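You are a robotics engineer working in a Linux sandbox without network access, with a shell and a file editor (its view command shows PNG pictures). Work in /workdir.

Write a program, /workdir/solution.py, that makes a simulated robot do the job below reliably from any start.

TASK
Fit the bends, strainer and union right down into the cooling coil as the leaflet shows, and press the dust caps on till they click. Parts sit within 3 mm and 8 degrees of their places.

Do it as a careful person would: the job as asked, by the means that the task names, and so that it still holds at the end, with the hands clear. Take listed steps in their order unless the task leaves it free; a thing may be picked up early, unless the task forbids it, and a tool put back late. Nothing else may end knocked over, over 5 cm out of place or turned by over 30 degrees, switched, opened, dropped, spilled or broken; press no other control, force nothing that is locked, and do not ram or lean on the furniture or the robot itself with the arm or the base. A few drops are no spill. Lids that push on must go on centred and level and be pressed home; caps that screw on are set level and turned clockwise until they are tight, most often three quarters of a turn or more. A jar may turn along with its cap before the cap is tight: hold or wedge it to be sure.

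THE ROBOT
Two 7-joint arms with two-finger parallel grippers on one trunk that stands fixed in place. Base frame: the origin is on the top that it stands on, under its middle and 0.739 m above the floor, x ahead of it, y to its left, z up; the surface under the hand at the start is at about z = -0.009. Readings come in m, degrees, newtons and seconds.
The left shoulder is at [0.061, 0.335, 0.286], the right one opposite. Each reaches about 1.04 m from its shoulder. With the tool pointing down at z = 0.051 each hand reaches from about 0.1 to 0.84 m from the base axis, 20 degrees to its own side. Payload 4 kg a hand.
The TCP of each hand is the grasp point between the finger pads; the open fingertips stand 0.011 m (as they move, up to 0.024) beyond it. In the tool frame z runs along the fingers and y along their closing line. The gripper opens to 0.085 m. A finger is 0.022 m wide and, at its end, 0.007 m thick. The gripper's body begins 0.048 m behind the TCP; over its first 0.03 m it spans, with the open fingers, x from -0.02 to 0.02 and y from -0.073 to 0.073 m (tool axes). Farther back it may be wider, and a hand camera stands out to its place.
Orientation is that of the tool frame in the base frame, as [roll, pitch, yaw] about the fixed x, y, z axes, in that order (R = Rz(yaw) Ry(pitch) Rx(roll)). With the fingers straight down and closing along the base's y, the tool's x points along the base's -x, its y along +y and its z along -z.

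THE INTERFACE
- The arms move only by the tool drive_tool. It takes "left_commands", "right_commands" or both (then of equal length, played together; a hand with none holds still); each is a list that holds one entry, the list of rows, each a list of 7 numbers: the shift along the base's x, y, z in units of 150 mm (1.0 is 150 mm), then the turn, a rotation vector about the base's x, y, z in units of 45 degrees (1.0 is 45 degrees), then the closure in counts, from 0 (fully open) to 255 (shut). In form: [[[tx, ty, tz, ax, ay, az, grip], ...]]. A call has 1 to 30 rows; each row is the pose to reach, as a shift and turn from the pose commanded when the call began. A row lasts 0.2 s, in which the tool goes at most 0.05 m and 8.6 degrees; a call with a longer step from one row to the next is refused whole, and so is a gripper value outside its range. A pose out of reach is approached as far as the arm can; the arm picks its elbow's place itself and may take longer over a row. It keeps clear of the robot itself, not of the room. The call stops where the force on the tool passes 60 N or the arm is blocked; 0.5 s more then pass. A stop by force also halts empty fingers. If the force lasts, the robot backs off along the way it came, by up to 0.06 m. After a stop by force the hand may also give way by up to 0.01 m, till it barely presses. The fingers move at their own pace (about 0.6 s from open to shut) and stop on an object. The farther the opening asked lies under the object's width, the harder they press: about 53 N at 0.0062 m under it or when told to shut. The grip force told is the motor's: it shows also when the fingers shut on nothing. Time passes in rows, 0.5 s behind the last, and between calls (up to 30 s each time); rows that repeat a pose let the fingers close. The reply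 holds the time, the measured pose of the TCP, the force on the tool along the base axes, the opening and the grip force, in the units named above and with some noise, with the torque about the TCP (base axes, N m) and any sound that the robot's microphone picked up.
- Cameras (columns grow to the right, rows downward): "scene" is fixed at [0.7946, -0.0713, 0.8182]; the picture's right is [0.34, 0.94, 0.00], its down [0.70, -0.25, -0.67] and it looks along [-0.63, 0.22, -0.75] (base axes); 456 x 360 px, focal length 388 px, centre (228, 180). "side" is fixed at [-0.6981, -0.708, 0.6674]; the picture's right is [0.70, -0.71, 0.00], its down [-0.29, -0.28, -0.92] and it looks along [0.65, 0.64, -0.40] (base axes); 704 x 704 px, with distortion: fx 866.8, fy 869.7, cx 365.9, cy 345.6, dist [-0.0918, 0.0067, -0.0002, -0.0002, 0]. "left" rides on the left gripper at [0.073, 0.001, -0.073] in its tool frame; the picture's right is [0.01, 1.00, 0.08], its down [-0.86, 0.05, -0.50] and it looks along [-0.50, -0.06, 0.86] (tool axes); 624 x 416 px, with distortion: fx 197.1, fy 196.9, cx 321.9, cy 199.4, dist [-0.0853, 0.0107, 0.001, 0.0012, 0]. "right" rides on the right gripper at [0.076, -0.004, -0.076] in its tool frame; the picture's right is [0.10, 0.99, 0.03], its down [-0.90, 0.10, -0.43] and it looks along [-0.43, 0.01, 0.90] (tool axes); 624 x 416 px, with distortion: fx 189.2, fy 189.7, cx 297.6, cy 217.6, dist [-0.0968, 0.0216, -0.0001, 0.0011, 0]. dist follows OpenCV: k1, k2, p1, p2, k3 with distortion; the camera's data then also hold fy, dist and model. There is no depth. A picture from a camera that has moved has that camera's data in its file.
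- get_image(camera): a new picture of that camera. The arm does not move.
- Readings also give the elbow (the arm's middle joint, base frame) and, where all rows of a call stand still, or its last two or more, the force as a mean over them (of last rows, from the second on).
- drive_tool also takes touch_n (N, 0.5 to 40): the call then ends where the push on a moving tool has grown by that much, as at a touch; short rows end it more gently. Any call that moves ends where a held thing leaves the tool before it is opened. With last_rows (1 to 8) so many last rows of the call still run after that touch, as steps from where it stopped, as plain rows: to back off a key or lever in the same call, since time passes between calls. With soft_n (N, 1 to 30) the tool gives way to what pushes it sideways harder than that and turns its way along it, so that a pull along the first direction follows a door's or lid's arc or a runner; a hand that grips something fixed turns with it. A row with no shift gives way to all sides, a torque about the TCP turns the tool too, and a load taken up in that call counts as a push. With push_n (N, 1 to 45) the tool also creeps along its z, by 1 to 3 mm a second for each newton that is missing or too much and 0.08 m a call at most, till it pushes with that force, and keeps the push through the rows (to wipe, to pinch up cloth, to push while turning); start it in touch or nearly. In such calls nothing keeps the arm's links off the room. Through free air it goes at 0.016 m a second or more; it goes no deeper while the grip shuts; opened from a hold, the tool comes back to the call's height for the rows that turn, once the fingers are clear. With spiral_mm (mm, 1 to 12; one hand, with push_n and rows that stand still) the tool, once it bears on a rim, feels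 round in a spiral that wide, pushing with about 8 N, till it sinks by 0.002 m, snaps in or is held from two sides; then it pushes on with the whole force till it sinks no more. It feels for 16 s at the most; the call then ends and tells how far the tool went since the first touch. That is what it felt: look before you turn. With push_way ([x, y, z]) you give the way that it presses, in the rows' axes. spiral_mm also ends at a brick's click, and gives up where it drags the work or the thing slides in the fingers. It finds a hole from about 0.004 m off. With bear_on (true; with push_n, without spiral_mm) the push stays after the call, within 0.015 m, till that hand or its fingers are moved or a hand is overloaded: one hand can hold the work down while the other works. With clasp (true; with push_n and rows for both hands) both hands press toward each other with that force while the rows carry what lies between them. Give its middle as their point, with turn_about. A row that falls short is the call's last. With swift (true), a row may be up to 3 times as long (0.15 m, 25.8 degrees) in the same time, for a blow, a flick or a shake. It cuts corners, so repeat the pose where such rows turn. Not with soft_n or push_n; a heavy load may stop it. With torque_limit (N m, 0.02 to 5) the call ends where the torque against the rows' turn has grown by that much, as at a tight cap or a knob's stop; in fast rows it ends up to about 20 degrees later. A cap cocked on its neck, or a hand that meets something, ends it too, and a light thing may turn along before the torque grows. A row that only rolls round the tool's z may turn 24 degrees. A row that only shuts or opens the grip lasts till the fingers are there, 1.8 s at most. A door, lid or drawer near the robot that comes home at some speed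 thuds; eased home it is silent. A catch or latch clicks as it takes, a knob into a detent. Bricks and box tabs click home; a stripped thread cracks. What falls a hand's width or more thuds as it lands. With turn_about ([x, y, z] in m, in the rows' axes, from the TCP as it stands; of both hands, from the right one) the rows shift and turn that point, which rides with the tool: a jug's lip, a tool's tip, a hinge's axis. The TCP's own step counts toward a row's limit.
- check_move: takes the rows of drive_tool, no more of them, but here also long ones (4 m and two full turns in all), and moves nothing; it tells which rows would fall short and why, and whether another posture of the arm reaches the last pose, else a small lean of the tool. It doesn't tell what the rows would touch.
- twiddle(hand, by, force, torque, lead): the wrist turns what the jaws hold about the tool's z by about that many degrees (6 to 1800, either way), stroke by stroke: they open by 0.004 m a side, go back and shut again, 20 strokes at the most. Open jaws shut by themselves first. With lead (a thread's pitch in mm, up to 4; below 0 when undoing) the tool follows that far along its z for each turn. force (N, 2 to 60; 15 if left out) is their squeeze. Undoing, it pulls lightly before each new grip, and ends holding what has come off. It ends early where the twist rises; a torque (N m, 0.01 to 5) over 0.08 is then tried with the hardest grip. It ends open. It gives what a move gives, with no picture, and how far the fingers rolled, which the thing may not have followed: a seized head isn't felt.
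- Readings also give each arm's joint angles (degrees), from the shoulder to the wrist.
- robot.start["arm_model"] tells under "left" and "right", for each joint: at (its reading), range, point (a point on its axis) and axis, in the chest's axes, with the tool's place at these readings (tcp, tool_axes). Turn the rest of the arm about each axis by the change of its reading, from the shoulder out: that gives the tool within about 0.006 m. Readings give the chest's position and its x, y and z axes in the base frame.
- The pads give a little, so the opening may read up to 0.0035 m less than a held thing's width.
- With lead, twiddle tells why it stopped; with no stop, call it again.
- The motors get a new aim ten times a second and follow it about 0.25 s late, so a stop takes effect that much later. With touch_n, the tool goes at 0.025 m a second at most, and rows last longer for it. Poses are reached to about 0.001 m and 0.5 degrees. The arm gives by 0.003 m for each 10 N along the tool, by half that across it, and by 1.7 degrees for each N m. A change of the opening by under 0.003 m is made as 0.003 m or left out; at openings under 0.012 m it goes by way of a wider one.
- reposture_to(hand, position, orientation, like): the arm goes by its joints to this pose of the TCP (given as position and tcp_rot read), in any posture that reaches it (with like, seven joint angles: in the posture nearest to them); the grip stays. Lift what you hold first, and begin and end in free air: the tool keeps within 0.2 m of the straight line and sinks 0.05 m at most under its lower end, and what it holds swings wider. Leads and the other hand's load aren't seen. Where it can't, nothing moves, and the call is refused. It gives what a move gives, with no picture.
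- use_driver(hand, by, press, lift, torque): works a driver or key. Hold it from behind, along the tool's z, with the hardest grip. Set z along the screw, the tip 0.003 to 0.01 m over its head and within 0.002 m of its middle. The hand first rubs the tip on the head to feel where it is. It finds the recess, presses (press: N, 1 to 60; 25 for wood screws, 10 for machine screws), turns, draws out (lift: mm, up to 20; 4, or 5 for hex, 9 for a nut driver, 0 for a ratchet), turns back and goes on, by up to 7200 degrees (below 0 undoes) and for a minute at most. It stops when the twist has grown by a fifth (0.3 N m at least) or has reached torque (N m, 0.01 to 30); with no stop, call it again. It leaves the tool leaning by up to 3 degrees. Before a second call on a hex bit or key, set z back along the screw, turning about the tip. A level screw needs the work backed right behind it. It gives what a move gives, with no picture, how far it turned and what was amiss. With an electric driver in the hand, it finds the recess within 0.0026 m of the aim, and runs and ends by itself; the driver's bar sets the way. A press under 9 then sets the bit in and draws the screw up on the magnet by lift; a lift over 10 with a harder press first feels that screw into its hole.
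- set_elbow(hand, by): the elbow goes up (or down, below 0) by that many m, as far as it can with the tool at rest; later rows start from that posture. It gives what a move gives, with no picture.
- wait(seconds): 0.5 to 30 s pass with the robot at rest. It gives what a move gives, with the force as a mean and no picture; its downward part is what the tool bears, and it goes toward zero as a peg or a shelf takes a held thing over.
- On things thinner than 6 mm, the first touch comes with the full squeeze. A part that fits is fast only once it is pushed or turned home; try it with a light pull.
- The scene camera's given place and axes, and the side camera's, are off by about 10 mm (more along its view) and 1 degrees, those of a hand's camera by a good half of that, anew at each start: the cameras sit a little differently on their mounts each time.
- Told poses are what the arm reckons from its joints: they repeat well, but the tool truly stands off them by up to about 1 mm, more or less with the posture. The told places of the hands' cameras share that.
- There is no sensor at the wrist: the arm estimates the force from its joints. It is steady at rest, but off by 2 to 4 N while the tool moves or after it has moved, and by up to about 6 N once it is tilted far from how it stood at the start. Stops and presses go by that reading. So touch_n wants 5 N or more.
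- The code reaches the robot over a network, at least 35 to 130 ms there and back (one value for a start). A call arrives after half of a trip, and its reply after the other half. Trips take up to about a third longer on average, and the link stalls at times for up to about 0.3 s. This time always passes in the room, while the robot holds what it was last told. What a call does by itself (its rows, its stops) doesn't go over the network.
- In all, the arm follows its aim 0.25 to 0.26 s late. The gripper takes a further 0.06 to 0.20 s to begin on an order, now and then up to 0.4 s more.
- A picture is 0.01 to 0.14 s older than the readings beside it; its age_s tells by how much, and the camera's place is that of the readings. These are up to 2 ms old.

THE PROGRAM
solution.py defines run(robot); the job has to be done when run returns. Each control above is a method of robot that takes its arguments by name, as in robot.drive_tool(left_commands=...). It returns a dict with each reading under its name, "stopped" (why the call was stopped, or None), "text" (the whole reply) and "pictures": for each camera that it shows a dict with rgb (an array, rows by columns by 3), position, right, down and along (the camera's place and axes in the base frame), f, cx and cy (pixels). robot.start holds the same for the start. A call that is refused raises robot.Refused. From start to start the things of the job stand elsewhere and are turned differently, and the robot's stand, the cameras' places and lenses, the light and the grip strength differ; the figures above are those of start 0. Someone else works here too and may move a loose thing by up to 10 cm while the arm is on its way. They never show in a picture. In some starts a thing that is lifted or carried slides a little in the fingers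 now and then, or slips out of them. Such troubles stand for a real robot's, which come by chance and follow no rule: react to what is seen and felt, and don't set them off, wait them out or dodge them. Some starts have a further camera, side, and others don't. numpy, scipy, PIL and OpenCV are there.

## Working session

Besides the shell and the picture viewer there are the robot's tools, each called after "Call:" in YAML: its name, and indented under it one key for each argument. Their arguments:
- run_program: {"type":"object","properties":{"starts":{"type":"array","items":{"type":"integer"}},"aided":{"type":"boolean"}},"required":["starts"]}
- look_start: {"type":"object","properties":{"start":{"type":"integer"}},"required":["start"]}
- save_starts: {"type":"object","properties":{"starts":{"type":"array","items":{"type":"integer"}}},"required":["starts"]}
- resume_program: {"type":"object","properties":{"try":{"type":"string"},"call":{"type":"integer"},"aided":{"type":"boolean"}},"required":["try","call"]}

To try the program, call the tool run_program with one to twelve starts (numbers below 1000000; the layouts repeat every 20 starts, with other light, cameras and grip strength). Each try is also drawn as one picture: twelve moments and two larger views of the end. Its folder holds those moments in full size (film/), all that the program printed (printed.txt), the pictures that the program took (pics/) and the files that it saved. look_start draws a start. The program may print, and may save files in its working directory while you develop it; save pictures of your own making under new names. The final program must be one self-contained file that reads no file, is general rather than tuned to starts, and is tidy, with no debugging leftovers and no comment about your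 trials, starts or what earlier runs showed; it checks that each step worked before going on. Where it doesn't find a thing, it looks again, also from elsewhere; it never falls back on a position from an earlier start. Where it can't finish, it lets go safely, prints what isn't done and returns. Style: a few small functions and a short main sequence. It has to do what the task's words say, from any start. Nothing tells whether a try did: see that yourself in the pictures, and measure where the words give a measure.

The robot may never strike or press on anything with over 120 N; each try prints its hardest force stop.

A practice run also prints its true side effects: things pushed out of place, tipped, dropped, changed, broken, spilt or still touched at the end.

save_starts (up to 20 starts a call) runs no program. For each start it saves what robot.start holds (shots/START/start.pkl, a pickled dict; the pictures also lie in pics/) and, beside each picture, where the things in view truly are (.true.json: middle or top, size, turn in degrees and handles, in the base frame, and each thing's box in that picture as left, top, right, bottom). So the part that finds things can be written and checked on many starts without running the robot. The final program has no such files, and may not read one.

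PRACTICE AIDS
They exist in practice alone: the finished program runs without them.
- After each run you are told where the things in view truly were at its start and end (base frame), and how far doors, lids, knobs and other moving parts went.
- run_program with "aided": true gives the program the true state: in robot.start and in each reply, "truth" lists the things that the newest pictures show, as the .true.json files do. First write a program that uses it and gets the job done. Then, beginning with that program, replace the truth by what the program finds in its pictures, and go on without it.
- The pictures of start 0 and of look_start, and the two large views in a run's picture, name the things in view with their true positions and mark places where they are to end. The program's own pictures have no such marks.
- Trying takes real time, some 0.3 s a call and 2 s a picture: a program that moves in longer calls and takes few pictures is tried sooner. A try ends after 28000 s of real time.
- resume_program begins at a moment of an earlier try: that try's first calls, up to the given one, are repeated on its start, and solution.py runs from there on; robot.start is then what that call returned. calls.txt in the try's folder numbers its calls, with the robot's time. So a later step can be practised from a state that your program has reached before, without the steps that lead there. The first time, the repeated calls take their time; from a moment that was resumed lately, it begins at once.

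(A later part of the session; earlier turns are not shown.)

View /workdir/v/a.png

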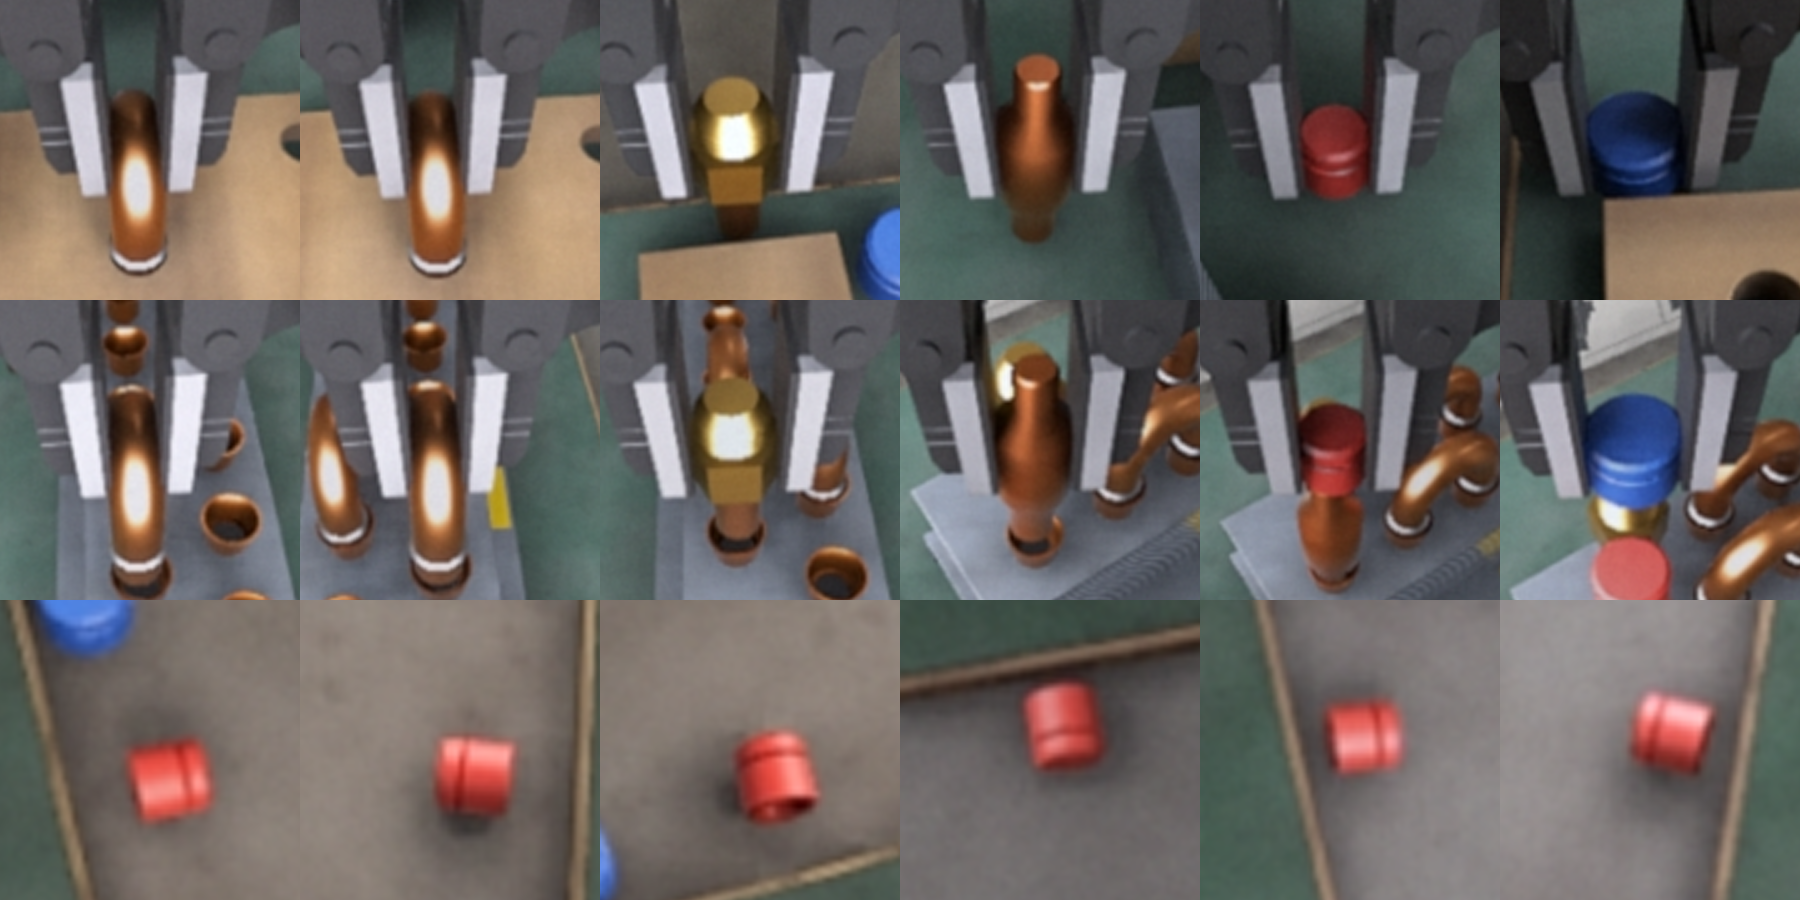

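```bash
cd /workdir && ls && cat src/a_base.py && cat tools.py && cat lib1.py
```

```text
all.txt
cal.pkl
cal2.pkl
exp_collect.py
exp_phys.py
lib0.py
lib1.py
pics
runs
shots
solution.py
src
start0
t2.py
t3.py
t_cal.py
tools.py
v
"""Pipe up the cooling coil as its leaflet shows: seven bends, union, strainer, two dust caps."""
from dataclasses import dataclass, field
from itertools import product

import cv2
import numpy as np
from scipy import ndimage
from scipy.optimize import least_squares
from scipy.spatial import cKDTree
from scipy.spatial.transform import Rotation

MM = 0.001
X, Y, Z = np.eye(3)


class Setback(Exception):
    """A step did not work out."""


# ---------------------------------------------------------------- poses (4 x 4 matrices)

def rot(axes, degrees):
    return Rotation.from_euler(axes, degrees, degrees=True).as_matrix()


def turned(vector):
    return Rotation.from_rotvec(vector, degrees=True).as_matrix()


def turn_of(matrix):
    return Rotation.from_matrix(matrix[:3, :3]).as_rotvec(degrees=True)


def pose(place=(0, 0, 0), axes=np.eye(3)):
    out = np.eye(4)
    out[:3, :3], out[:3, 3] = axes, place
    return out


def inverse(frame):
    return pose(-frame[:3, :3].T @ frame[:3, 3], frame[:3, :3].T)


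def carry(frame, points):
    return np.asarray(points) @ frame[:3, :3].T + frame[:3, 3]


def shifted(frame, by):
    return pose(frame[:3, 3] + by, frame[:3, :3])


def length(vector):
    return np.linalg.norm(vector, axis=-1)


def unit(vector):
    return vector / (length(vector)[..., None] + 1e-12)


def angle(a, b):
    return np.degrees(np.arccos(np.clip(unit(a) @ unit(b), -1, 1)))


def wrap(degrees):
    return (degrees + 180) % 360 - 180


def grid(*axes):
    return np.stack(np.meshgrid(*axes, indexing="ij"), -1)

import json, glob, pickle, numpy as np, cv2
def truth(s):
    out={}
    for f in sorted(glob.glob(f'/workdir/shots/{s}/pics/*.true.json')):
        for t in json.load(open(f))['things']:
            out[(t['name'],tuple(t['centre']))]=t
    return list(out.values())
def start(s): return pickle.load(open(f'/workdir/shots/{s}/start.pkl','rb'))
def sheet(ims, cols, name):
    h=max(i.shape[0] for i in ims); w=max(i.shape[1] for i in ims)
    rows=(len(ims)+cols-1)//cols
    S=np.zeros((rows*h,cols*w,3),np.uint8)
    for k,i in enumerate(ims):
        if i.ndim==2: i=np.dstack([i]*3)
        S[k//cols*h:k//cols*h+i.shape[0],k%cols*w:k%cols*w+i.shape[1]]=i
    cv2.imwrite(name,S[...,::-1])
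def project(p,P):
    P=np.asarray(P,float); d=P-np.asarray(p['position'])
    z=d@np.asarray(p['along']); x=d@np.asarray(p['right'])/z; y=d@np.asarray(p['down'])/z
    if 'dist' in p:
        k1,k2,p1,p2,k3=p['dist']; r=x*x+y*y; g=1+r*(k1+r*(k2+r*k3))
        x,y=x*g+2*p1*x*y+p2*(r+2*x*x), y*g+p1*(r+2*y*y)+2*p2*x*y
    return np.stack([p['cx']+p['f']*x,p['cy']+p.get('fy',p['f'])*y],-1)
SETS=[1001,0,3,6,10,5016,12,15]
def data(s): return pickle.load(open(glob.glob(f'/workdir/runs/00[56]_start{s}/log.pkl')[0],'rb'))
def crop(p,P,k=3,n=300,im=None):
    u=project(p,P); return cv2.warpAffine(p['rgb'] if im is None else im,np.array([[-k,0,n/2+k*u[0]],[0,-k,n/2+k*u[1]]]),(n,n),flags=cv2.INTER_CUBIC)
np.set_printoptions(precision=4,suppress=True,linewidth=200)
import numpy as np, pickle, time
from scipy.spatial.transform import Rotation as Rot
import builtins
_F=open('out.txt','w')
def print(*a): builtins.print(*a,file=_F,flush=True)
SIDE={'left':1,'right':-1}
def rot(axis,deg): return Rot.from_euler(axis,deg,degrees=True).as_matrix()
DOWN=rot('y',180)
def wrap(a): return (a+180)%360-180
def posture(hand,p,R):
    sg=SIDE[hand]; d=p-0.3094*R[:,2]-[0.06,0.33*sg,0.2857]
    rho2=d[0]**2+d[1]**2
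    if rho2<0.004: return None
    rho=np.sqrt(rho2); a=np.degrees(np.arctan2(d[1],d[0]))
    c=(rho2+d[2]**2-.4208**2-.3143**2)/(2*.4208*.3143)
    if abs(c)>1: return None
    j4=np.arccos(c); j2=np.arctan2(rho,d[2])-np.arctan2(.3143*np.sin(j4),.4208+.3143*c)
    W=(rot('z',a)@rot('y',np.degrees(j2+j4))).T@R
    j5=np.degrees(np.arctan2(W[1,2],W[0,2])); j6=np.degrees(np.arccos(W[2,2])); j7=np.degrees(np.arctan2(W[2,1],-W[2,0]))
    if abs(j5)>110: j5,j6,j7=wrap(j5+180),-j6,j7+180
    return np.array([-sg*a,np.degrees(j2),0,np.degrees(j4),sg*j5,j6,sg*wrap(j7-180)])
def ok(hand,p,R):
    q=posture(hand,np.array(p,float),R)
    return q is not None and 15<q[3]<140 and abs(q[5])<112 and abs(q[6])<165 and abs(q[0])<165
class Arm:
    def __init__(s,robot,name):
        s.r=robot; s.n=name; s.grip=0; s.take(robot.start)
    def take(s,o):
        s.o=o; s.p=np.array(o[s.n+'_position']); s.R=rot('xyz',o[s.n+'_tcp_rot'])
        s.f=np.array(o[s.n+'_ft_force']); s.w=o[s.n+'_width']
    def say(s,p,R,tag=''):
        o=s.o; q=posture(s.n,s.p,s.R)
        extra=[l for l in o['text'].split('\n') if not l.startswith(('time','left_','right_','chest','left joints','right joints'))]
        print(tag,s.n,'t',o['time'],'p',s.p,'err',np.round((s.p-p)*1000,1),np.round(Rot.from_matrix(s.R@R.T).as_rotvec(degrees=True),1),'f',s.f,'w',s.w,o[s.n+'_grip_force'],np.round(o[s.n+'_joint angles']),None if q is None else np.round(q),o['stopped'] or '',extra or '')
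    def rows(s,p,R,step=0.04,hold=1):
        d=p-s.p; rv=Rot.from_matrix(R@s.R.T).as_rotvec(degrees=True)
        n=int(max(1,np.ceil(np.linalg.norm(d)/step),np.ceil(np.linalg.norm(rv)/8)))
        return [[*map(float,d*k/n/.15),*map(float,rv*k/n/45),s.grip] for k in list(range(1,n+1))+[n]*hold]
    def go(s,p=None,R=None,grip=None,step=0.04,hold=1,**kw):
        p=s.p if p is None else np.array(p,float); R=s.R if R is None else R
        if grip is not None: s.grip=grip
        o=s.r.drive_tool(**{s.n+'_commands':[s.rows(p,R,step,hold)]},**kw); s.take(o); s.say(p,R)
        return o
    def jump(s,p,R):
        p=np.array(p,float); q=posture(s.n,p,R)
        try: o=s.r.reposture_to(hand=s.n,position=p.tolist(),orientation=Rot.from_matrix(R).as_euler('xyz',degrees=True).tolist(),like=q.tolist())
        except s.r.Refused as e: print('REFUSED',e); return False
        s.take(o); s.say(p,R,'jump'); return True
LOG=[]
def snap(a,tag='',**kw):
    o=a.r.get_image(camera=a.n); p=o['pictures'][a.n]; p.update(tag=tag,hand=a.n,p=a.p,R=a.R,w=a.w,truth=o.get('truth'),**kw); LOG.append(p); return p
def dump(**kw): pickle.dump(dict(pics=LOG,**kw),open('log.pkl','wb'))
```

```bash
cd /workdir && cat t_cal.py && cat exp_phys.py && head -60 all.txt
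```

```text
from tools import *
exec(open('src/a_base.py').read())
import time
class View:
    def __init__(s,pic,mount):
        s.rgb=pic['rgb'].astype(np.float32); s.pic=pic
        s.told=pose(pic['position'],Rotation.from_matrix(np.column_stack([pic['right'],pic['down'],pic['along']])).as_matrix())
        s.mount=mount
    def frame(s,m=None):
        m=s.mount if m is None else m
        return s.told@pose(m[:3]*MM,turned(m[3:]))
    def pixels(s,P,m=None):
        d=carry(inverse(s.frame(m)),P); p=s.pic
        x,y=d[...,0]/d[...,2],d[...,1]/d[...,2]
        k1,k2,p1,p2,k3=p['dist']; r=x*x+y*y; g=1+r*(k1+r*(k2+r*k3))
        x,y=x*g+2*p1*x*y+p2*(r+2*x*x), y*g+p1*(r+2*y*y)+2*p2*x*y
        return np.stack([p['cx']+p['f']*x,p['cy']+p['fy']*y],-1)-OFF
OFF=0.5
def sample(im,u,cval=np.nan): return ndimage.map_coordinates(im,[u[...,1],u[...,0]],order=1,cval=cval)
PITCH=0.032; TOP=0.1
SOCK=np.array([[(r-.5)*PITCH*np.sqrt(.75),(3.75-k-.5*r)*PITCH,TOP] for r in (0,1) for k in range(8)])
A=np.radians(np.arange(0,360,11.25)); CIRC=np.stack([np.cos(A),np.sin(A),0*A],1)
def bench(c): return pose(c[:3],rot('z',c[3]))
def rough(v):
    G=grid(np.arange(.08,.52,.002),np.arange(-.36,.42,.002),[.1])[:,:,0]
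    im=np.log(sample(v.rgb[...,2],v.pixels(G),128)+20).astype(np.float32)
    im-=cv2.GaussianBlur(im,(0,0),6)
    W=grid(np.arange(-40,41)*.002,np.arange(-72,73)*.002); best=(-1,)
    for yaw,k in product(range(-20,21,2),np.arange(.84,1.15,.02)):
        d=cKDTree((SOCK*k@rot('z',yaw).T)[:,:2]).query(W,distance_upper_bound=.016)[0]
        t=((d<.016)-3.2*(d<.009)).astype(np.float32)
        _,sc,_,(j,i)=cv2.minMaxLoc(cv2.matchTemplate(im,t,cv2.TM_CCOEFF_NORMED))
        if sc>best[0]: best=(sc,np.array([*G[i+40,j+72,:2],.1-TOP*k,yaw,k]))
    return best
RR,RB,HH=.0093,.0075,.012
def measure(v,c,search):
    C=carry(bench(c),SOCK*c[4]); U=v.pixels(C); blue=np.log(cv2.GaussianBlur(v.rgb[...,2],(0,0),.6)+60)
    O=[];N=[]
    for q in C:
        u=v.pixels(q+np.vstack([CIRC*RR,CIRC*RB-HH*Z])*c[4]); h=cv2.convexHull(u.astype(np.float32))[:,0]
        t=unit(np.roll(h,-1,0)-h)+unit(h-np.roll(h,1,0)); n=unit(np.stack([t[:,1],-t[:,0]],1))
        O.append(h);N.append(n)
    sh=np.zeros(2)
    if search:
        o,n=np.vstack(O)[::3],np.vstack(N)[::3]; S=grid(*[np.arange(-search,search+1,2.)]*2).reshape(-1,1,2)
        sc=np.nansum(np.clip(sample(blue,o+S+2.5*n)-sample(blue,o+S-2.5*n),-.5,.5),1); sh=S[sc.argmax(),0]
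    out=np.full((16,3),np.nan)
    for i,(o,n) in enumerate(zip(O,N)):
        d=np.r_[sh,0]
        for reach in ([4,2] if search else [2.5,2]):
            t=np.arange(-reach,reach+.01,.25)
            P=o[:,None]+d[:2]+n[:,None]*t[:,None]
            g=sample(blue,P+.75*n[:,None])-sample(blue,P-.75*n[:,None])
            if np.isnan(g).any(): break
            e=t[g.argmax(1)]; good=g.max(1)>.12
            if good.mean()<.7: break
            M=np.c_[n,np.ones(len(n))]; w=good*1.
            for _ in range(4):
                x=np.linalg.lstsq(M*w[:,None],e*w,rcond=None)[0]; w=good/np.sqrt(1+((M@x-e)/.4)**2)
            d[:2]+=x[:2]; d[2]=x[2]
        else: out[i]=np.r_[U[i]+d[:2],d[2]]
    return out
def calibrate(V,c,m,z=None):
    for search in (22,0,0):
        U=[measure(v,c,search) for v in V]
        def res(x):
            C=carry(bench(x),SOCK*x[4]); r=np.concatenate([(v.pixels(C,x[5:])-u[:,:2]).ravel() for v,u in zip(V,U)])
            return np.r_[r[~np.isnan(r)],x[5:8]/20,x[8:]/2,0 if z is None else (x[2]-z)*3e4]
        x0=np.r_[c,m]
        if z is not None: x0[2]=z
        o=least_squares(res,x0,loss='soft_l1',f_scale=.5,x_scale=[MM]*3+[.3,.005,1,1,1,.3,.3,.3]); c=o.x[:5]; m[:]=o.x[5:]
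    return c,np.median(abs(o.fun))*1.48,len(o.fun)//2,np.nanmean(np.array(U)[...,2])
if __name__=='__main__':
  out={}
  for s in SETS:
    D=data(s); t=[t for t in D['truth'] if 'small' in t['name']][0]; b=[t for t in D['truth'] if 'board' in t['name']][0]
    print(s,t['centre'],t['yaw']+90,t['foot_top_z'],round(b['size'][0]/.68,4))
    for h in ['right','left']:
        m=np.zeros(6); P=[p for p in D['pics'] if p['hand']==h]
        t0=time.time(); sc,c0=rough(View(P[0],m)); t1=time.time()
        z=D['touch'][h][0][2]-.024
        V=[View(p,m) for p in P if p['tag']=='coil' and p['R'][2,2]<-.99]
        c,e,n,g=calibrate(V,c0,m,z); print('  ',h[0],round(sc,2),c,m.round(2),round(e,2),n,round(g,2),round(t1-t0,1))
        m=np.zeros(6);V=[View(p,m) for p in P if p['tag'] in('coil','first')][:-1]
        c,e,n,g=calibrate(V,c0,m); print('          ',c,m.round(2),round(e,2),n)
        c,e,n,g=calibrate(V,c,m,z); out[s,h]=(c,m)
  pickle.dump(out,open('cal.pkl','wb'))
"""Pipe up the cooling coil as its leaflet shows: seven bends, union, strainer, two dust caps."""
from dataclasses import dataclass, field
from itertools import product

import cv2
import numpy as np
from scipy import ndimage
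from scipy.optimize import least_squares
from scipy.spatial import cKDTree
from scipy.spatial.transform import Rotation

MM = 0.001
X, Y, Z = np.eye(3)


class Setback(Exception):
    """A step did not work out."""


# ---------------------------------------------------------------- poses (4 x 4 matrices)

def rot(axes, degrees):
    return Rotation.from_euler(axes, degrees, degrees=True).as_matrix()


def turned(vector):
    return Rotation.from_rotvec(vector, degrees=True).as_matrix()


def turn_of(matrix):
    return Rotation.from_matrix(matrix[:3, :3]).as_rotvec(degrees=True)


def pose(place=(0, 0, 0), axes=np.eye(3)):
    out = np.eye(4)
    out[:3, :3], out[:3, 3] = axes, place
    return out


def inverse(frame):
    return pose(-frame[:3, :3].T @ frame[:3, 3], frame[:3, :3].T)


def carry(frame, points):
    return np.asarray(points) @ frame[:3, :3].T + frame[:3, 3]


def shifted(frame, by):
    return pose(frame[:3, 3] + by, frame[:3, :3])


def length(vector):
    return np.linalg.norm(vector, axis=-1)


def unit(vector):
    return vector / (length(vector)[..., None] + 1e-12)


def angle(a, b):
    return np.degrees(np.arccos(np.clip(unit(a) @ unit(b), -1, 1)))


def wrap(degrees):
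    return (degrees + 180) % 360 - 180


def grid(*axes):
    return np.stack(np.meshgrid(*axes, indexing="ij"), -1)

import numpy as np, pickle, time
from scipy.spatial.transform import Rotation as Rot
import builtins
_F=open('out.txt','w')
def print(*a): builtins.print(*a,file=_F,flush=True)
SIDE={'left':1,'right':-1}
def rot(axis,deg): return Rot.from_euler(axis,deg,degrees=True).as_matrix()
DOWN=rot('y',180)
def wrap(a): return (a+180)%360-180
def posture(hand,p,R):
    sg=SIDE[hand]; d=p-0.3094*R[:,2]-[0.06,0.33*sg,0.2857]
    rho2=d[0]**2+d[1]**2
    if rho2<0.004: return None
    rho=np.sqrt(rho2); a=np.degrees(np.arctan2(d[1],d[0]))
    c=(rho2+d[2]**2-.4208**2-.3143**2)/(2*.4208*.3143)
    if abs(c)>1: return None
    j4=np.arccos(c); j2=np.arctan2(rho,d[2])-np.arctan2(.3143*np.sin(j4),.4208+.3143*c)
    W=(rot('z',a)@rot('y',np.degrees(j2+j4))).T@R
    j5=np.degrees(np.arctan2(W[1,2],W[0,2])); j6=np.degrees(np.arccos(W[2,2])); j7=np.degrees(np.arctan2(W[2,1],-W[2,0]))
    if abs(j5)>110: j5,j6,j7=wrap(j5+180),-j6,j7+180
    return np.array([-sg*a,np.degrees(j2),0,np.degrees(j4),sg*j5,j6,sg*wrap(j7-180)])
def ok(hand,p,R):
    q=posture(hand,np.array(p,float),R)
    return q is not None and 15<q[3]<140 and abs(q[5])<112 and abs(q[6])<165 and abs(q[0])<165
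class Arm:
    def __init__(s,robot,name):
        s.r=robot; s.n=name; s.grip=0; s.take(robot.start)
    def take(s,o):
        s.o=o; s.p=np.array(o[s.n+'_position']); s.R=rot('xyz',o[s.n+'_tcp_rot'])
        s.f=np.array(o[s.n+'_ft_force']); s.w=o[s.n+'_width']
    def say(s,p,R,tag=''):
        o=s.o; q=posture(s.n,s.p,s.R)
        extra=[l for l in o['text'].split('\n') if not l.startswith(('time','left_','right_','chest','left joints','right joints'))]
        print(tag,s.n,'t',o['time'],'p',s.p,'err',np.round((s.p-p)*1000,1),np.round(Rot.from_matrix(s.R@R.T).as_rotvec(degrees=True),1),'f',s.f,'w',s.w,o[s.n+'_grip_force'],np.round(o[s.n+'_joint angles']),None if q is None else np.round(q),o['stopped'] or '',extra or '')
    def rows(s,p,R,step=0.04,hold=1):
        d=p-s.p; rv=Rot.from_matrix(R@s.R.T).as_rotvec(degrees=True)
        n=int(max(1,np.ceil(np.linalg.norm(d)/step),np.ceil(np.linalg.norm(rv)/8)))
        return [[*map(float,d*k/n/.15),*map(float,rv*k/n/45),s.grip] for k in list(range(1,n+1))+[n]*hold]
    def go(s,p=None,R=None,grip=None,step=0.04,hold=1,**kw):
        p=s.p if p is None else np.array(p,float); R=s.R if R is None else R
        if grip is not None: s.grip=grip
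        o=s.r.drive_tool(**{s.n+'_commands':[s.rows(p,R,step,hold)]},**kw); s.take(o); s.say(p,R)
        return o
    def jump(s,p,R):
        p=np.array(p,float); q=posture(s.n,p,R)
        try: o=s.r.reposture_to(hand=s.n,position=p.tolist(),orientation=Rot.from_matrix(R).as_euler('xyz',degrees=True).tolist(),like=q.tolist())
        except s.r.Refused as e: print('REFUSED',e); return False
        s.take(o); s.say(p,R,'jump'); return True
LOG=[]
def snap(a,tag='',**kw):
    o=a.r.get_image(camera=a.n); p=o['pictures'][a.n]; p.update(tag=tag,hand=a.n,p=a.p,R=a.R,w=a.w,truth=o.get('truth'),**kw); LOG.append(p); return p
def dump(**kw): pickle.dump(dict(pics=LOG,**kw),open('log.pkl','wb'))
class View:
    def __init__(s,pic,mount):
        s.rgb=pic['rgb'].astype(np.float32); s.pic=pic
        s.told=pose(pic['position'],Rotation.from_matrix(np.column_stack([pic['right'],pic['down'],pic['along']])).as_matrix())
        s.mount=mount
    def frame(s,m=None):
        m=s.mount if m is None else m
        return s.told@pose(m[:3]*MM,turned(m[3:]))
    def pixels(s,P,m=None):
        d=carry(inverse(s.frame(m)),P); p=s.pic
        x,y=d[...,0]/d[...,2],d[...,1]/d[...,2]
        k1,k2,p1,p2,k3=p['dist']; r=x*x+y*y; g=1+r*(k1+r*(k2+r*k3))
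        x,y=x*g+2*p1*x*y+p2*(r+2*x*x), y*g+p1*(r+2*y*y)+2*p2*x*y
        return np.stack([p['cx']+p['f']*x,p['cy']+p['fy']*y],-1)-OFF
OFF=0.5
def sample(im,u,cval=np.nan): return ndimage.map_coordinates(im,[u[...,1],u[...,0]],order=1,cval=cval)
PITCH=0.03175; TOP=0.1
SOCK=np.array([[(r-.5)*PITCH*np.sqrt(.75),(3.75-k-.5*r)*PITCH,TOP] for r in (0,1) for k in range(8)])
A=np.radians(np.arange(0,360,11.25)); CIRC=np.stack([np.cos(A),np.sin(A),0*A],1)
def bench(c): return pose(c[:3],rot('z',c[3]))
def rough(v):
    G=grid(np.arange(.08,.52,.002),np.arange(-.36,.42,.002),[.1])[:,:,0]
    im=np.log(sample(v.rgb[...,2],v.pixels(G),128)+20).astype(np.float32)
    im-=cv2.GaussianBlur(im,(0,0),6)
    W=grid(np.arange(-40,41)*.002,np.arange(-72,73)*.002); best=(-1,)
    for yaw,k in product(range(-20,21,2),np.arange(.84,1.15,.02)):
        d=cKDTree((SOCK*k@rot('z',yaw).T)[:,:2]).query(W,distance_upper_bound=.016)[0]
        t=((d<.016)-3.2*(d<.009)).astype(np.float32)
        _,sc,_,(j,i)=cv2.minMaxLoc(cv2.matchTemplate(im,t,cv2.TM_CCOEFF_NORMED))
        if sc>best[0]: best=(sc,np.array([*G[i+40,j+72,:2],.1-TOP*k,yaw,k]))
    return best
RR,RB,HH=.008,.0065,.011
def measure(v,c,search):
    C=carry(bench(c),SOCK*c[4]); U=v.pixels(C); blue=np.log(cv2.GaussianBlur(v.rgb[...,2],(0,0),.6)+60)
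    O=[];N=[]
    for q in C:
        u=v.pixels(q+np.vstack([CIRC*RR,CIRC*RB-HH*Z])*c[4]); h=cv2.convexHull(u.astype(np.float32))[:,0]
        t=unit(np.roll(h,-1,0)-h)+unit(h-np.roll(h,1,0)); n=unit(np.stack([t[:,1],-t[:,0]],1))
        O.append(h);N.append(n)
    sh=np.zeros(2)
    if search:
        o,n=np.vstack(O)[::3],np.vstack(N)[::3]; S=grid(*[np.arange(-search,search+1,2.)]*2).reshape(-1,1,2)
        sc=np.nansum(np.clip(sample(blue,o+S+2.5*n)-sample(blue,o+S-2.5*n),-.5,.5),1); sh=S[sc.argmax(),0]
    out=np.full((16,3),np.nan)
    for i,(o,n) in enumerate(zip(O,N)):
        d=np.r_[sh,0]
        for reach in ([4,2] if search else [2.5,2]):
            t=np.arange(-reach,reach+.01,.25)
            P=o[:,None]+d[:2]+n[:,None]*t[:,None]
            g=sample(blue,P+.75*n[:,None])-sample(blue,P-.75*n[:,None])
            if np.isnan(g).any(): break
            e=t[g.argmax(1)]; good=g.max(1)>.12
            if good.mean()<.7: break
            M=np.c_[n,np.ones(len(n))]; w=good*1.
            for _ in range(4):
                x=np.linalg.lstsq(M*w[:,None],e*w,rcond=None)[0]; w=good/np.sqrt(1+((M@x-e)/.4)**2)
            d[:2]+=x[:2]; d[2]=x[2]
        else: out[i]=np.r_[U[i]+d[:2],d[2]]
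    return out
def calibrate(V,c,m,z=None):
    for search in (22,0,0):
        U=[measure(v,c,search) for v in V]
        def res(x):
            C=carry(bench(x),SOCK*x[4]); r=np.concatenate([(v.pixels(C,x[5:])-u[:,:2]).ravel() for v,u in zip(V,U)])
            return np.r_[r[~np.isnan(r)],x[5:8]/20,x[8:]/2,0 if z is None else (x[2]-z)*3e4]
        x0=np.r_[c,m]
        if z is not None: x0[2]=z
        o=least_squares(res,x0,loss='soft_l1',f_scale=.5,x_scale=[MM]*3+[.3,.005,1,1,1,.3,.3,.3]); c=o.x[:5]; m[:]=o.x[5:]
    return c,np.median(abs(o.fun))*1.48,len(o.fun)//2,np.nanmean(np.array(U)[...,2])

def exact(a,p,R):
    a.go(p,R,hold=2); a.go(p,R,hold=2)
def run(robot):
    np.set_printoptions(suppress=True,linewidth=200,precision=4)
    T=robot.start['truth']
    g=lambda n:[t for t in T if n in t['name']]
    A={h:Arm(robot,h) for h in SIDE}
    def park(h): A[h].jump([0.36,0.5*SIDE[h],0.45],rot('z',-60*SIDE[h])@DOWN)
    park('left'); a=A['right']; m=np.zeros(6)
    a.jump([0.33,0.02,0.3],DOWN); V=[View(snap(a,'first'),m)]; sc,c=rough(V[0])
    for yaw,y,h in [(0,-.06,.07),(0,.06,.15),(-90,0,.1),(-180,.05,.07),(-180,-.05,.15)]:
        a.jump(carry(bench(c),[0,y,.1+h]),rot('z',yaw)@DOWN); V.append(View(snap(a,'coil'),m))
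    c,e,n,_=calibrate(V,c,m); print(c,m,e,n)
    M=rot('z',c[3]); p=carry(bench(c),[.1,0,.2]); a.jump(p,M@DOWN); p[2]=c[2]+.04; a.go(p,grip=255,hold=3); a.go(p-.035*Z,step=.0015,touch_n=6)
    c,e,n,_=calibrate(V,c,m,a.p[2]-.024); print(c,m,e,n); k=c[4]; S=carry(bench(c),SOCK*k)
    a.go(p+.18*Z,grip=0)
    cnt=lambda w:int(255*(1-w/.0852))
    def job(t,tip,w,yaw0,goal,yaw1,depth,off=0):
        q=np.array(t['centre']); q[2]=t['foot_top_z'][0]+tip*k+.024; R=rot('z',yaw0)@DOWN
        a.jump([q[0],q[1],.22],R); a.go(q+.03*Z,R,grip=cnt(w+.014)); exact(a,q,R); snap(a,'pre'); a.go(grip=255,hold=4); snap(a,'held')
        a.go([q[0],q[1],.23],R); R=rot('z',yaw1)@DOWN; q=goal+Z*(tip*k+.024)+R[:,0]*off
        a.jump([q[0],q[1],.23],R); exact(a,q+.006*Z,R); snap(a,'over'); print('RIM AT',q)
        for i in range(22):
            o=robot.drive_tool(right_commands=[[[0,0,-.002/.15,0,0,0,255]]*3]); a.take(o)
            print('   depth %.1f'%((q[2]-a.p[2])*1000),((a.p-q)[:2]*1000).round(1),a.f,o['right_ft_torque'],a.w,[l for l in o['text'].split('\n') if not l.startswith(('time','left','right','chest'))])
            if a.f[2]>44: break
        a.go(a.p+Z*.0003*a.f[2],hold=2); a.go(grip=cnt(w+.006),hold=3); a.go(a.p+.04*Z); snap(a,'after')
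        print('TRUTH',[x for x in LOG[-1]['truth'] if x['name']==t['name'] and x['centre'][2]>.07],goal)
        a.go([q[0],q[1],.23],R)
    B=sorted(g('bend'),key=lambda t:t['centre'][1]); B=[b for b in B if abs(wrap(2*(b['yaw']-90-c[3])))<12 and b['centre'][0]>.22]
    job(B[0],.025,.0124*k,c[3]-90,(S[9]+S[10])/2,c[3]-90,0)
    job(B[1],.025,.0124*k,c[3]-90,(S[1]+S[2])/2,c[3]-90,0,off=.002)
    job(g('union')[0],.027,.02*k,-90,S[8],c[3]-90,0)
    top=[x for x in LOG[-1]['truth'] if 'union' in x['name']][0]['foot_top_z'][1]
    job(g('strainer')[0],.03,.019*k,-90,S[0],c[3]-30,0)
    top2=[x for x in LOG[-1]['truth'] if 'strainer' in x['name']][0]['foot_top_z'][1]
    job(g('red dust')[0],.003,.0163*k,-90,np.r_[S[0][:2],top2],c[3]-30,0)
    job(g('blue dust')[0],.003,.0228*k,-176,np.r_[S[8][:2],top],c[3]-30,0)
    a.go(S[2]+[-.03,0,.06],rot('y',-35)@DOWN,grip=0); snap(a,'end')
    dump(c=c,m=m)
--- 0 [0.4051, 0.4378, 0.322] [0.3727, 0.0516, 0.344] [180.0, 0.1, -180.0] [179.9, 0.0, -180.0] ['scene', 'right', 'left', 'side'] [('scene', (360, 456), 388.1), ('right', (416, 624), 189.2), ('left', (416, 624), 197.1), ('side', (704, 704), 866.8)] [ 0.7946 -0.0713  0.8182]
    blue dust cap [0.137, -0.208, 0.01] [0.022, 0.022, 0.015] -105.0 0 [0.002, 0.017]
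    blue shirt [0.256, 0.498, 0.038] None None None None
    brass outlet union [0.244, -0.188, 0.026] [0.021, 0.021, 0.048] 151.0 0 [0.002, 0.051]
    coil job board [0.256, 0.016, 0.003] [0.646, 0.276, 0.025] -91.0 0 [-0.009, 0.015]
    coil leaflet [0.531, 0.045, 0.123] [0.42, 0.193, 0.265] -92.0 0 [-0.009, 0.256]
    copper inlet strainer [0.193, -0.298, 0.031] [0.018, 0.018, 0.057] -172.0 0 [0.002, 0.059]
    copper return bend [0.137, 0.316, 0.021] [0.042, 0.012, 0.038] 43.0 0 [0.002, 0.04]
    copper return bend [0.138, 0.161, 0.021] [0.042, 0.012, 0.038] 139.0 0 [0.002, 0.04]
    copper return bend [0.222, 0.292, 0.021] [0.042, 0.012, 0.038] 89.0 0 [0.002, 0.04]
    copper return bend [0.221, 0.221, 0.021] [0.042, 0.012, 0.038] 89.0 0 [0.002, 0.04]
    copper return bend [0.27, 0.292, 0.021] [0.042, 0.012, 0.038] 89.0 0 [0.002, 0.04]
    copper return bend [0.269, 0.22, 0.021] [0.042, 0.012, 0.038] 89.0 0 [0.002, 0.04]
    copper return bend [0.365, 0.278, 0.021] [0.042, 0.012, 0.038] -38.0 0 [0.002, 0.04]
    red dust cap [0.1, -0.148, -0.002] [0.016, 0.016, 0.015] 62.0 0 [-0.009, 0.006]
    small cooling coil [0.228, 0.017, 0.05] [0.272, 0.095, 0.095] -91.0 0 [0.002, 0.097]
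    washing basket [0.279, 0.506, 0.033] [0.281, 0.234, 0.084] -1.0 0 [-0.009, 0.075]
--- 1 [0.4287, 0.3346, 0.3657] [0.3633, -0.0956, 0.3853] [180.0, 0.1, -180.0] [-179.9, -0.1, -179.7] ['scene', 'right', 'left', 'side'] [('scene', (360, 456), 177.0), ('right', (416, 624), 182.7), ('left', (416, 624), 211.1), ('side', (704, 704), 688.0)] [-0.0998  0.0122  0.7859]
    blue dust cap [0.2, -0.245, 0.015] [0.021, 0.021, 0.015] -96.0 0 [0.008, 0.023]
    blue shirt [0.315, 0.47, 0.044] None None None None
    brass outlet union [0.315, -0.342, 0.02] [0.02, 0.02, 0.048] 38.0 0 [-0.004, 0.044]
    coil job board [0.315, -0.011, 0.008] [0.636, 0.271, 0.024] -91.0 0 [-0.004, 0.021]
    coil leaflet [0.571, -0.047, 0.129] [0.42, 0.193, 0.265] -90.0 0 [-0.004, 0.262]
    copper inlet strainer [0.303, -0.212, 0.036] [0.018, 0.018, 0.056] -67.0 0 [0.008, 0.064]
    copper return bend [0.16, 0.221, 0.002] [0.042, 0.012, 0.037] 105.0 91 [-0.004, 0.009]
    copper return bend [0.234, 0.191, 0.026] [0.042, 0.012, 0.037] 89.0 0 [0.008, 0.045]
    copper return bend [0.282, 0.26, 0.026] [0.042, 0.012, 0.037] 89.0 0 [0.008, 0.045]
    copper return bend [0.281, 0.19, 0.026] [0.042, 0.012, 0.037] 89.0 0 [0.008, 0.045]
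    copper return bend [0.329, 0.26, 0.026] [0.042, 0.012, 0.037] 86.0 0 [0.008, 0.045]
    copper return bend [0.328, 0.19, 0.026] [0.042, 0.012, 0.037] 89.0 0 [0.008, 0.045]
    copper return bend [0.368, 0.33, 0.002] [0.042, 0.012, 0.037] -81.0 91 [-0.004, 0.009]
    red dust cap [0.233, -0.213, 0.015] [0.015, 0.015, 0.015] 132.0 0 [0.008, 0.023]
    small cooling coil [0.287, -0.011, 0.054] [0.267, 0.093, 0.093] -91.0 0 [0.008, 0.101]
    washing basket [0.338, 0.478, 0.04] [0.316, 0.248, 0.087] -1.0 0 [-0.004, 0.084]
--- 2 [0.5144, 0.4608, 0.3069] [0.3758, -0.0145, 0.3798] [-180.0, 0.0, 180.0] [-180.0, 0.0, 180.0] ['scene', 'right', 'left', 'side'] [('scene', (360, 456), 404.7), ('right', (416, 624), 205.1), ('left', (416, 624), 213.6), ('side', (704, 704), 866.8)] [ 0.8058 -0.4795  0.6891]
    blue dust cap [0.196, -0.315, 0.009] [0.021, 0.021, 0.015] -116.0 0 [0.001, 0.016]
    blue shirt [0.278, 0.481, 0.038] None None None None
    brass outlet union [0.267, -0.201, 0.025] [0.02, 0.02, 0.048] -170.0 0 [0.001, 0.049]
    coil job board [0.279, 0.0, 0.002] [0.634, 0.27, 0.024] -91.0 0 [-0.01, 0.014]
    coil leaflet [0.547, -0.097, 0.123] [0.42, 0.193, 0.265] -91.0 0 [-0.01, 0.256]
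    copper inlet strainer [0.317, -0.275, 0.029] [0.018, 0.018, 0.056] -179.0 0 [0.001, 0.057]
    copper return bend [0.163, 0.248, 0.02] [0.041, 0.012, 0.037] -73.0 0 [0.001, 0.038]
    copper return bend [0.167, 0.112, 0.02] [0.041, 0.012, 0.037] -86.0 0 [0.001, 0.038]
    copper return bend [0.246, 0.27, 0.02] [0.041, 0.012, 0.037] 90.0 0 [0.001, 0.038]
    copper return bend [0.245, 0.201, 0.02] [0.041, 0.012, 0.037] -91.0 0 [0.001, 0.038]
    copper return bend [0.292, 0.27, 0.02] [0.041, 0.012, 0.037] 89.0 0 [0.001, 0.038]
    copper return bend [0.291, 0.2, 0.02] [0.041, 0.012, 0.037] 89.0 0 [0.001, 0.038]
    copper return bend [0.347, 0.297, 0.02] [0.041, 0.012, 0.037] 58.0 0 [0.001, 0.038]
    red dust cap [0.156, -0.173, 0.009] [0.015, 0.015, 0.015] -167.0 0 [0.001, 0.016]
    small cooling coil [0.251, 0.0, 0.048] [0.267, 0.093, 0.093] -91.0 0 [0.001, 0.095]
    washing basket [0.301, 0.489, 0.036] [0.314, 0.236, 0.091] -1.0 0 [-0.01, 0.081]
--- 3 [0.4454, 0.5716, 0.3214] [0.3754, 0.0246, 0.3754] [-180.0, 0.0, 180.0] [-180.0, 0.0, 180.0] ['scene', 'right', 'left', 'side'] [('scene', (360, 456), 369.2), ('right', (416, 624), 194.1), ('left', (416, 624), 240.5), ('side', (704, 704), 685.7)] [0.7547 0.3012 0.9553]
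    blue dust cap [0.284, -0.187, 0.019] [0.021, 0.021, 0.015] -133.0 0 [0.011, 0.026]
    blue shirt [0.272, 0.566, 0.048] None None None None
    brass outlet union [0.313, -0.23, 0.035] [0.02, 0.02, 0.048] 70.0 0 [0.011, 0.059]
    coil job board [0.325, 0.087, 0.012] [0.641, 0.273, 0.024] -85.0 0 [0.0, 0.025]
    coil leaflet [0.579, 0.098, 0.133] [0.42, 0.193, 0.265] -86.0 0 [0.0, 0.265]
    copper inlet strainer [0.364, -0.101, 0.04] [0.018, 0.018, 0.057] -6.0 0 [0.011, 0.068]
    copper return bend [0.16, 0.318, 0.025] [0.042, 0.012, 0.037] 132.0 22 [0.0, 0.05]
    copper return bend [0.149, 0.22, 0.019] [0.042, 0.012, 0.037] -151.0 0 [0.0, 0.037]
```

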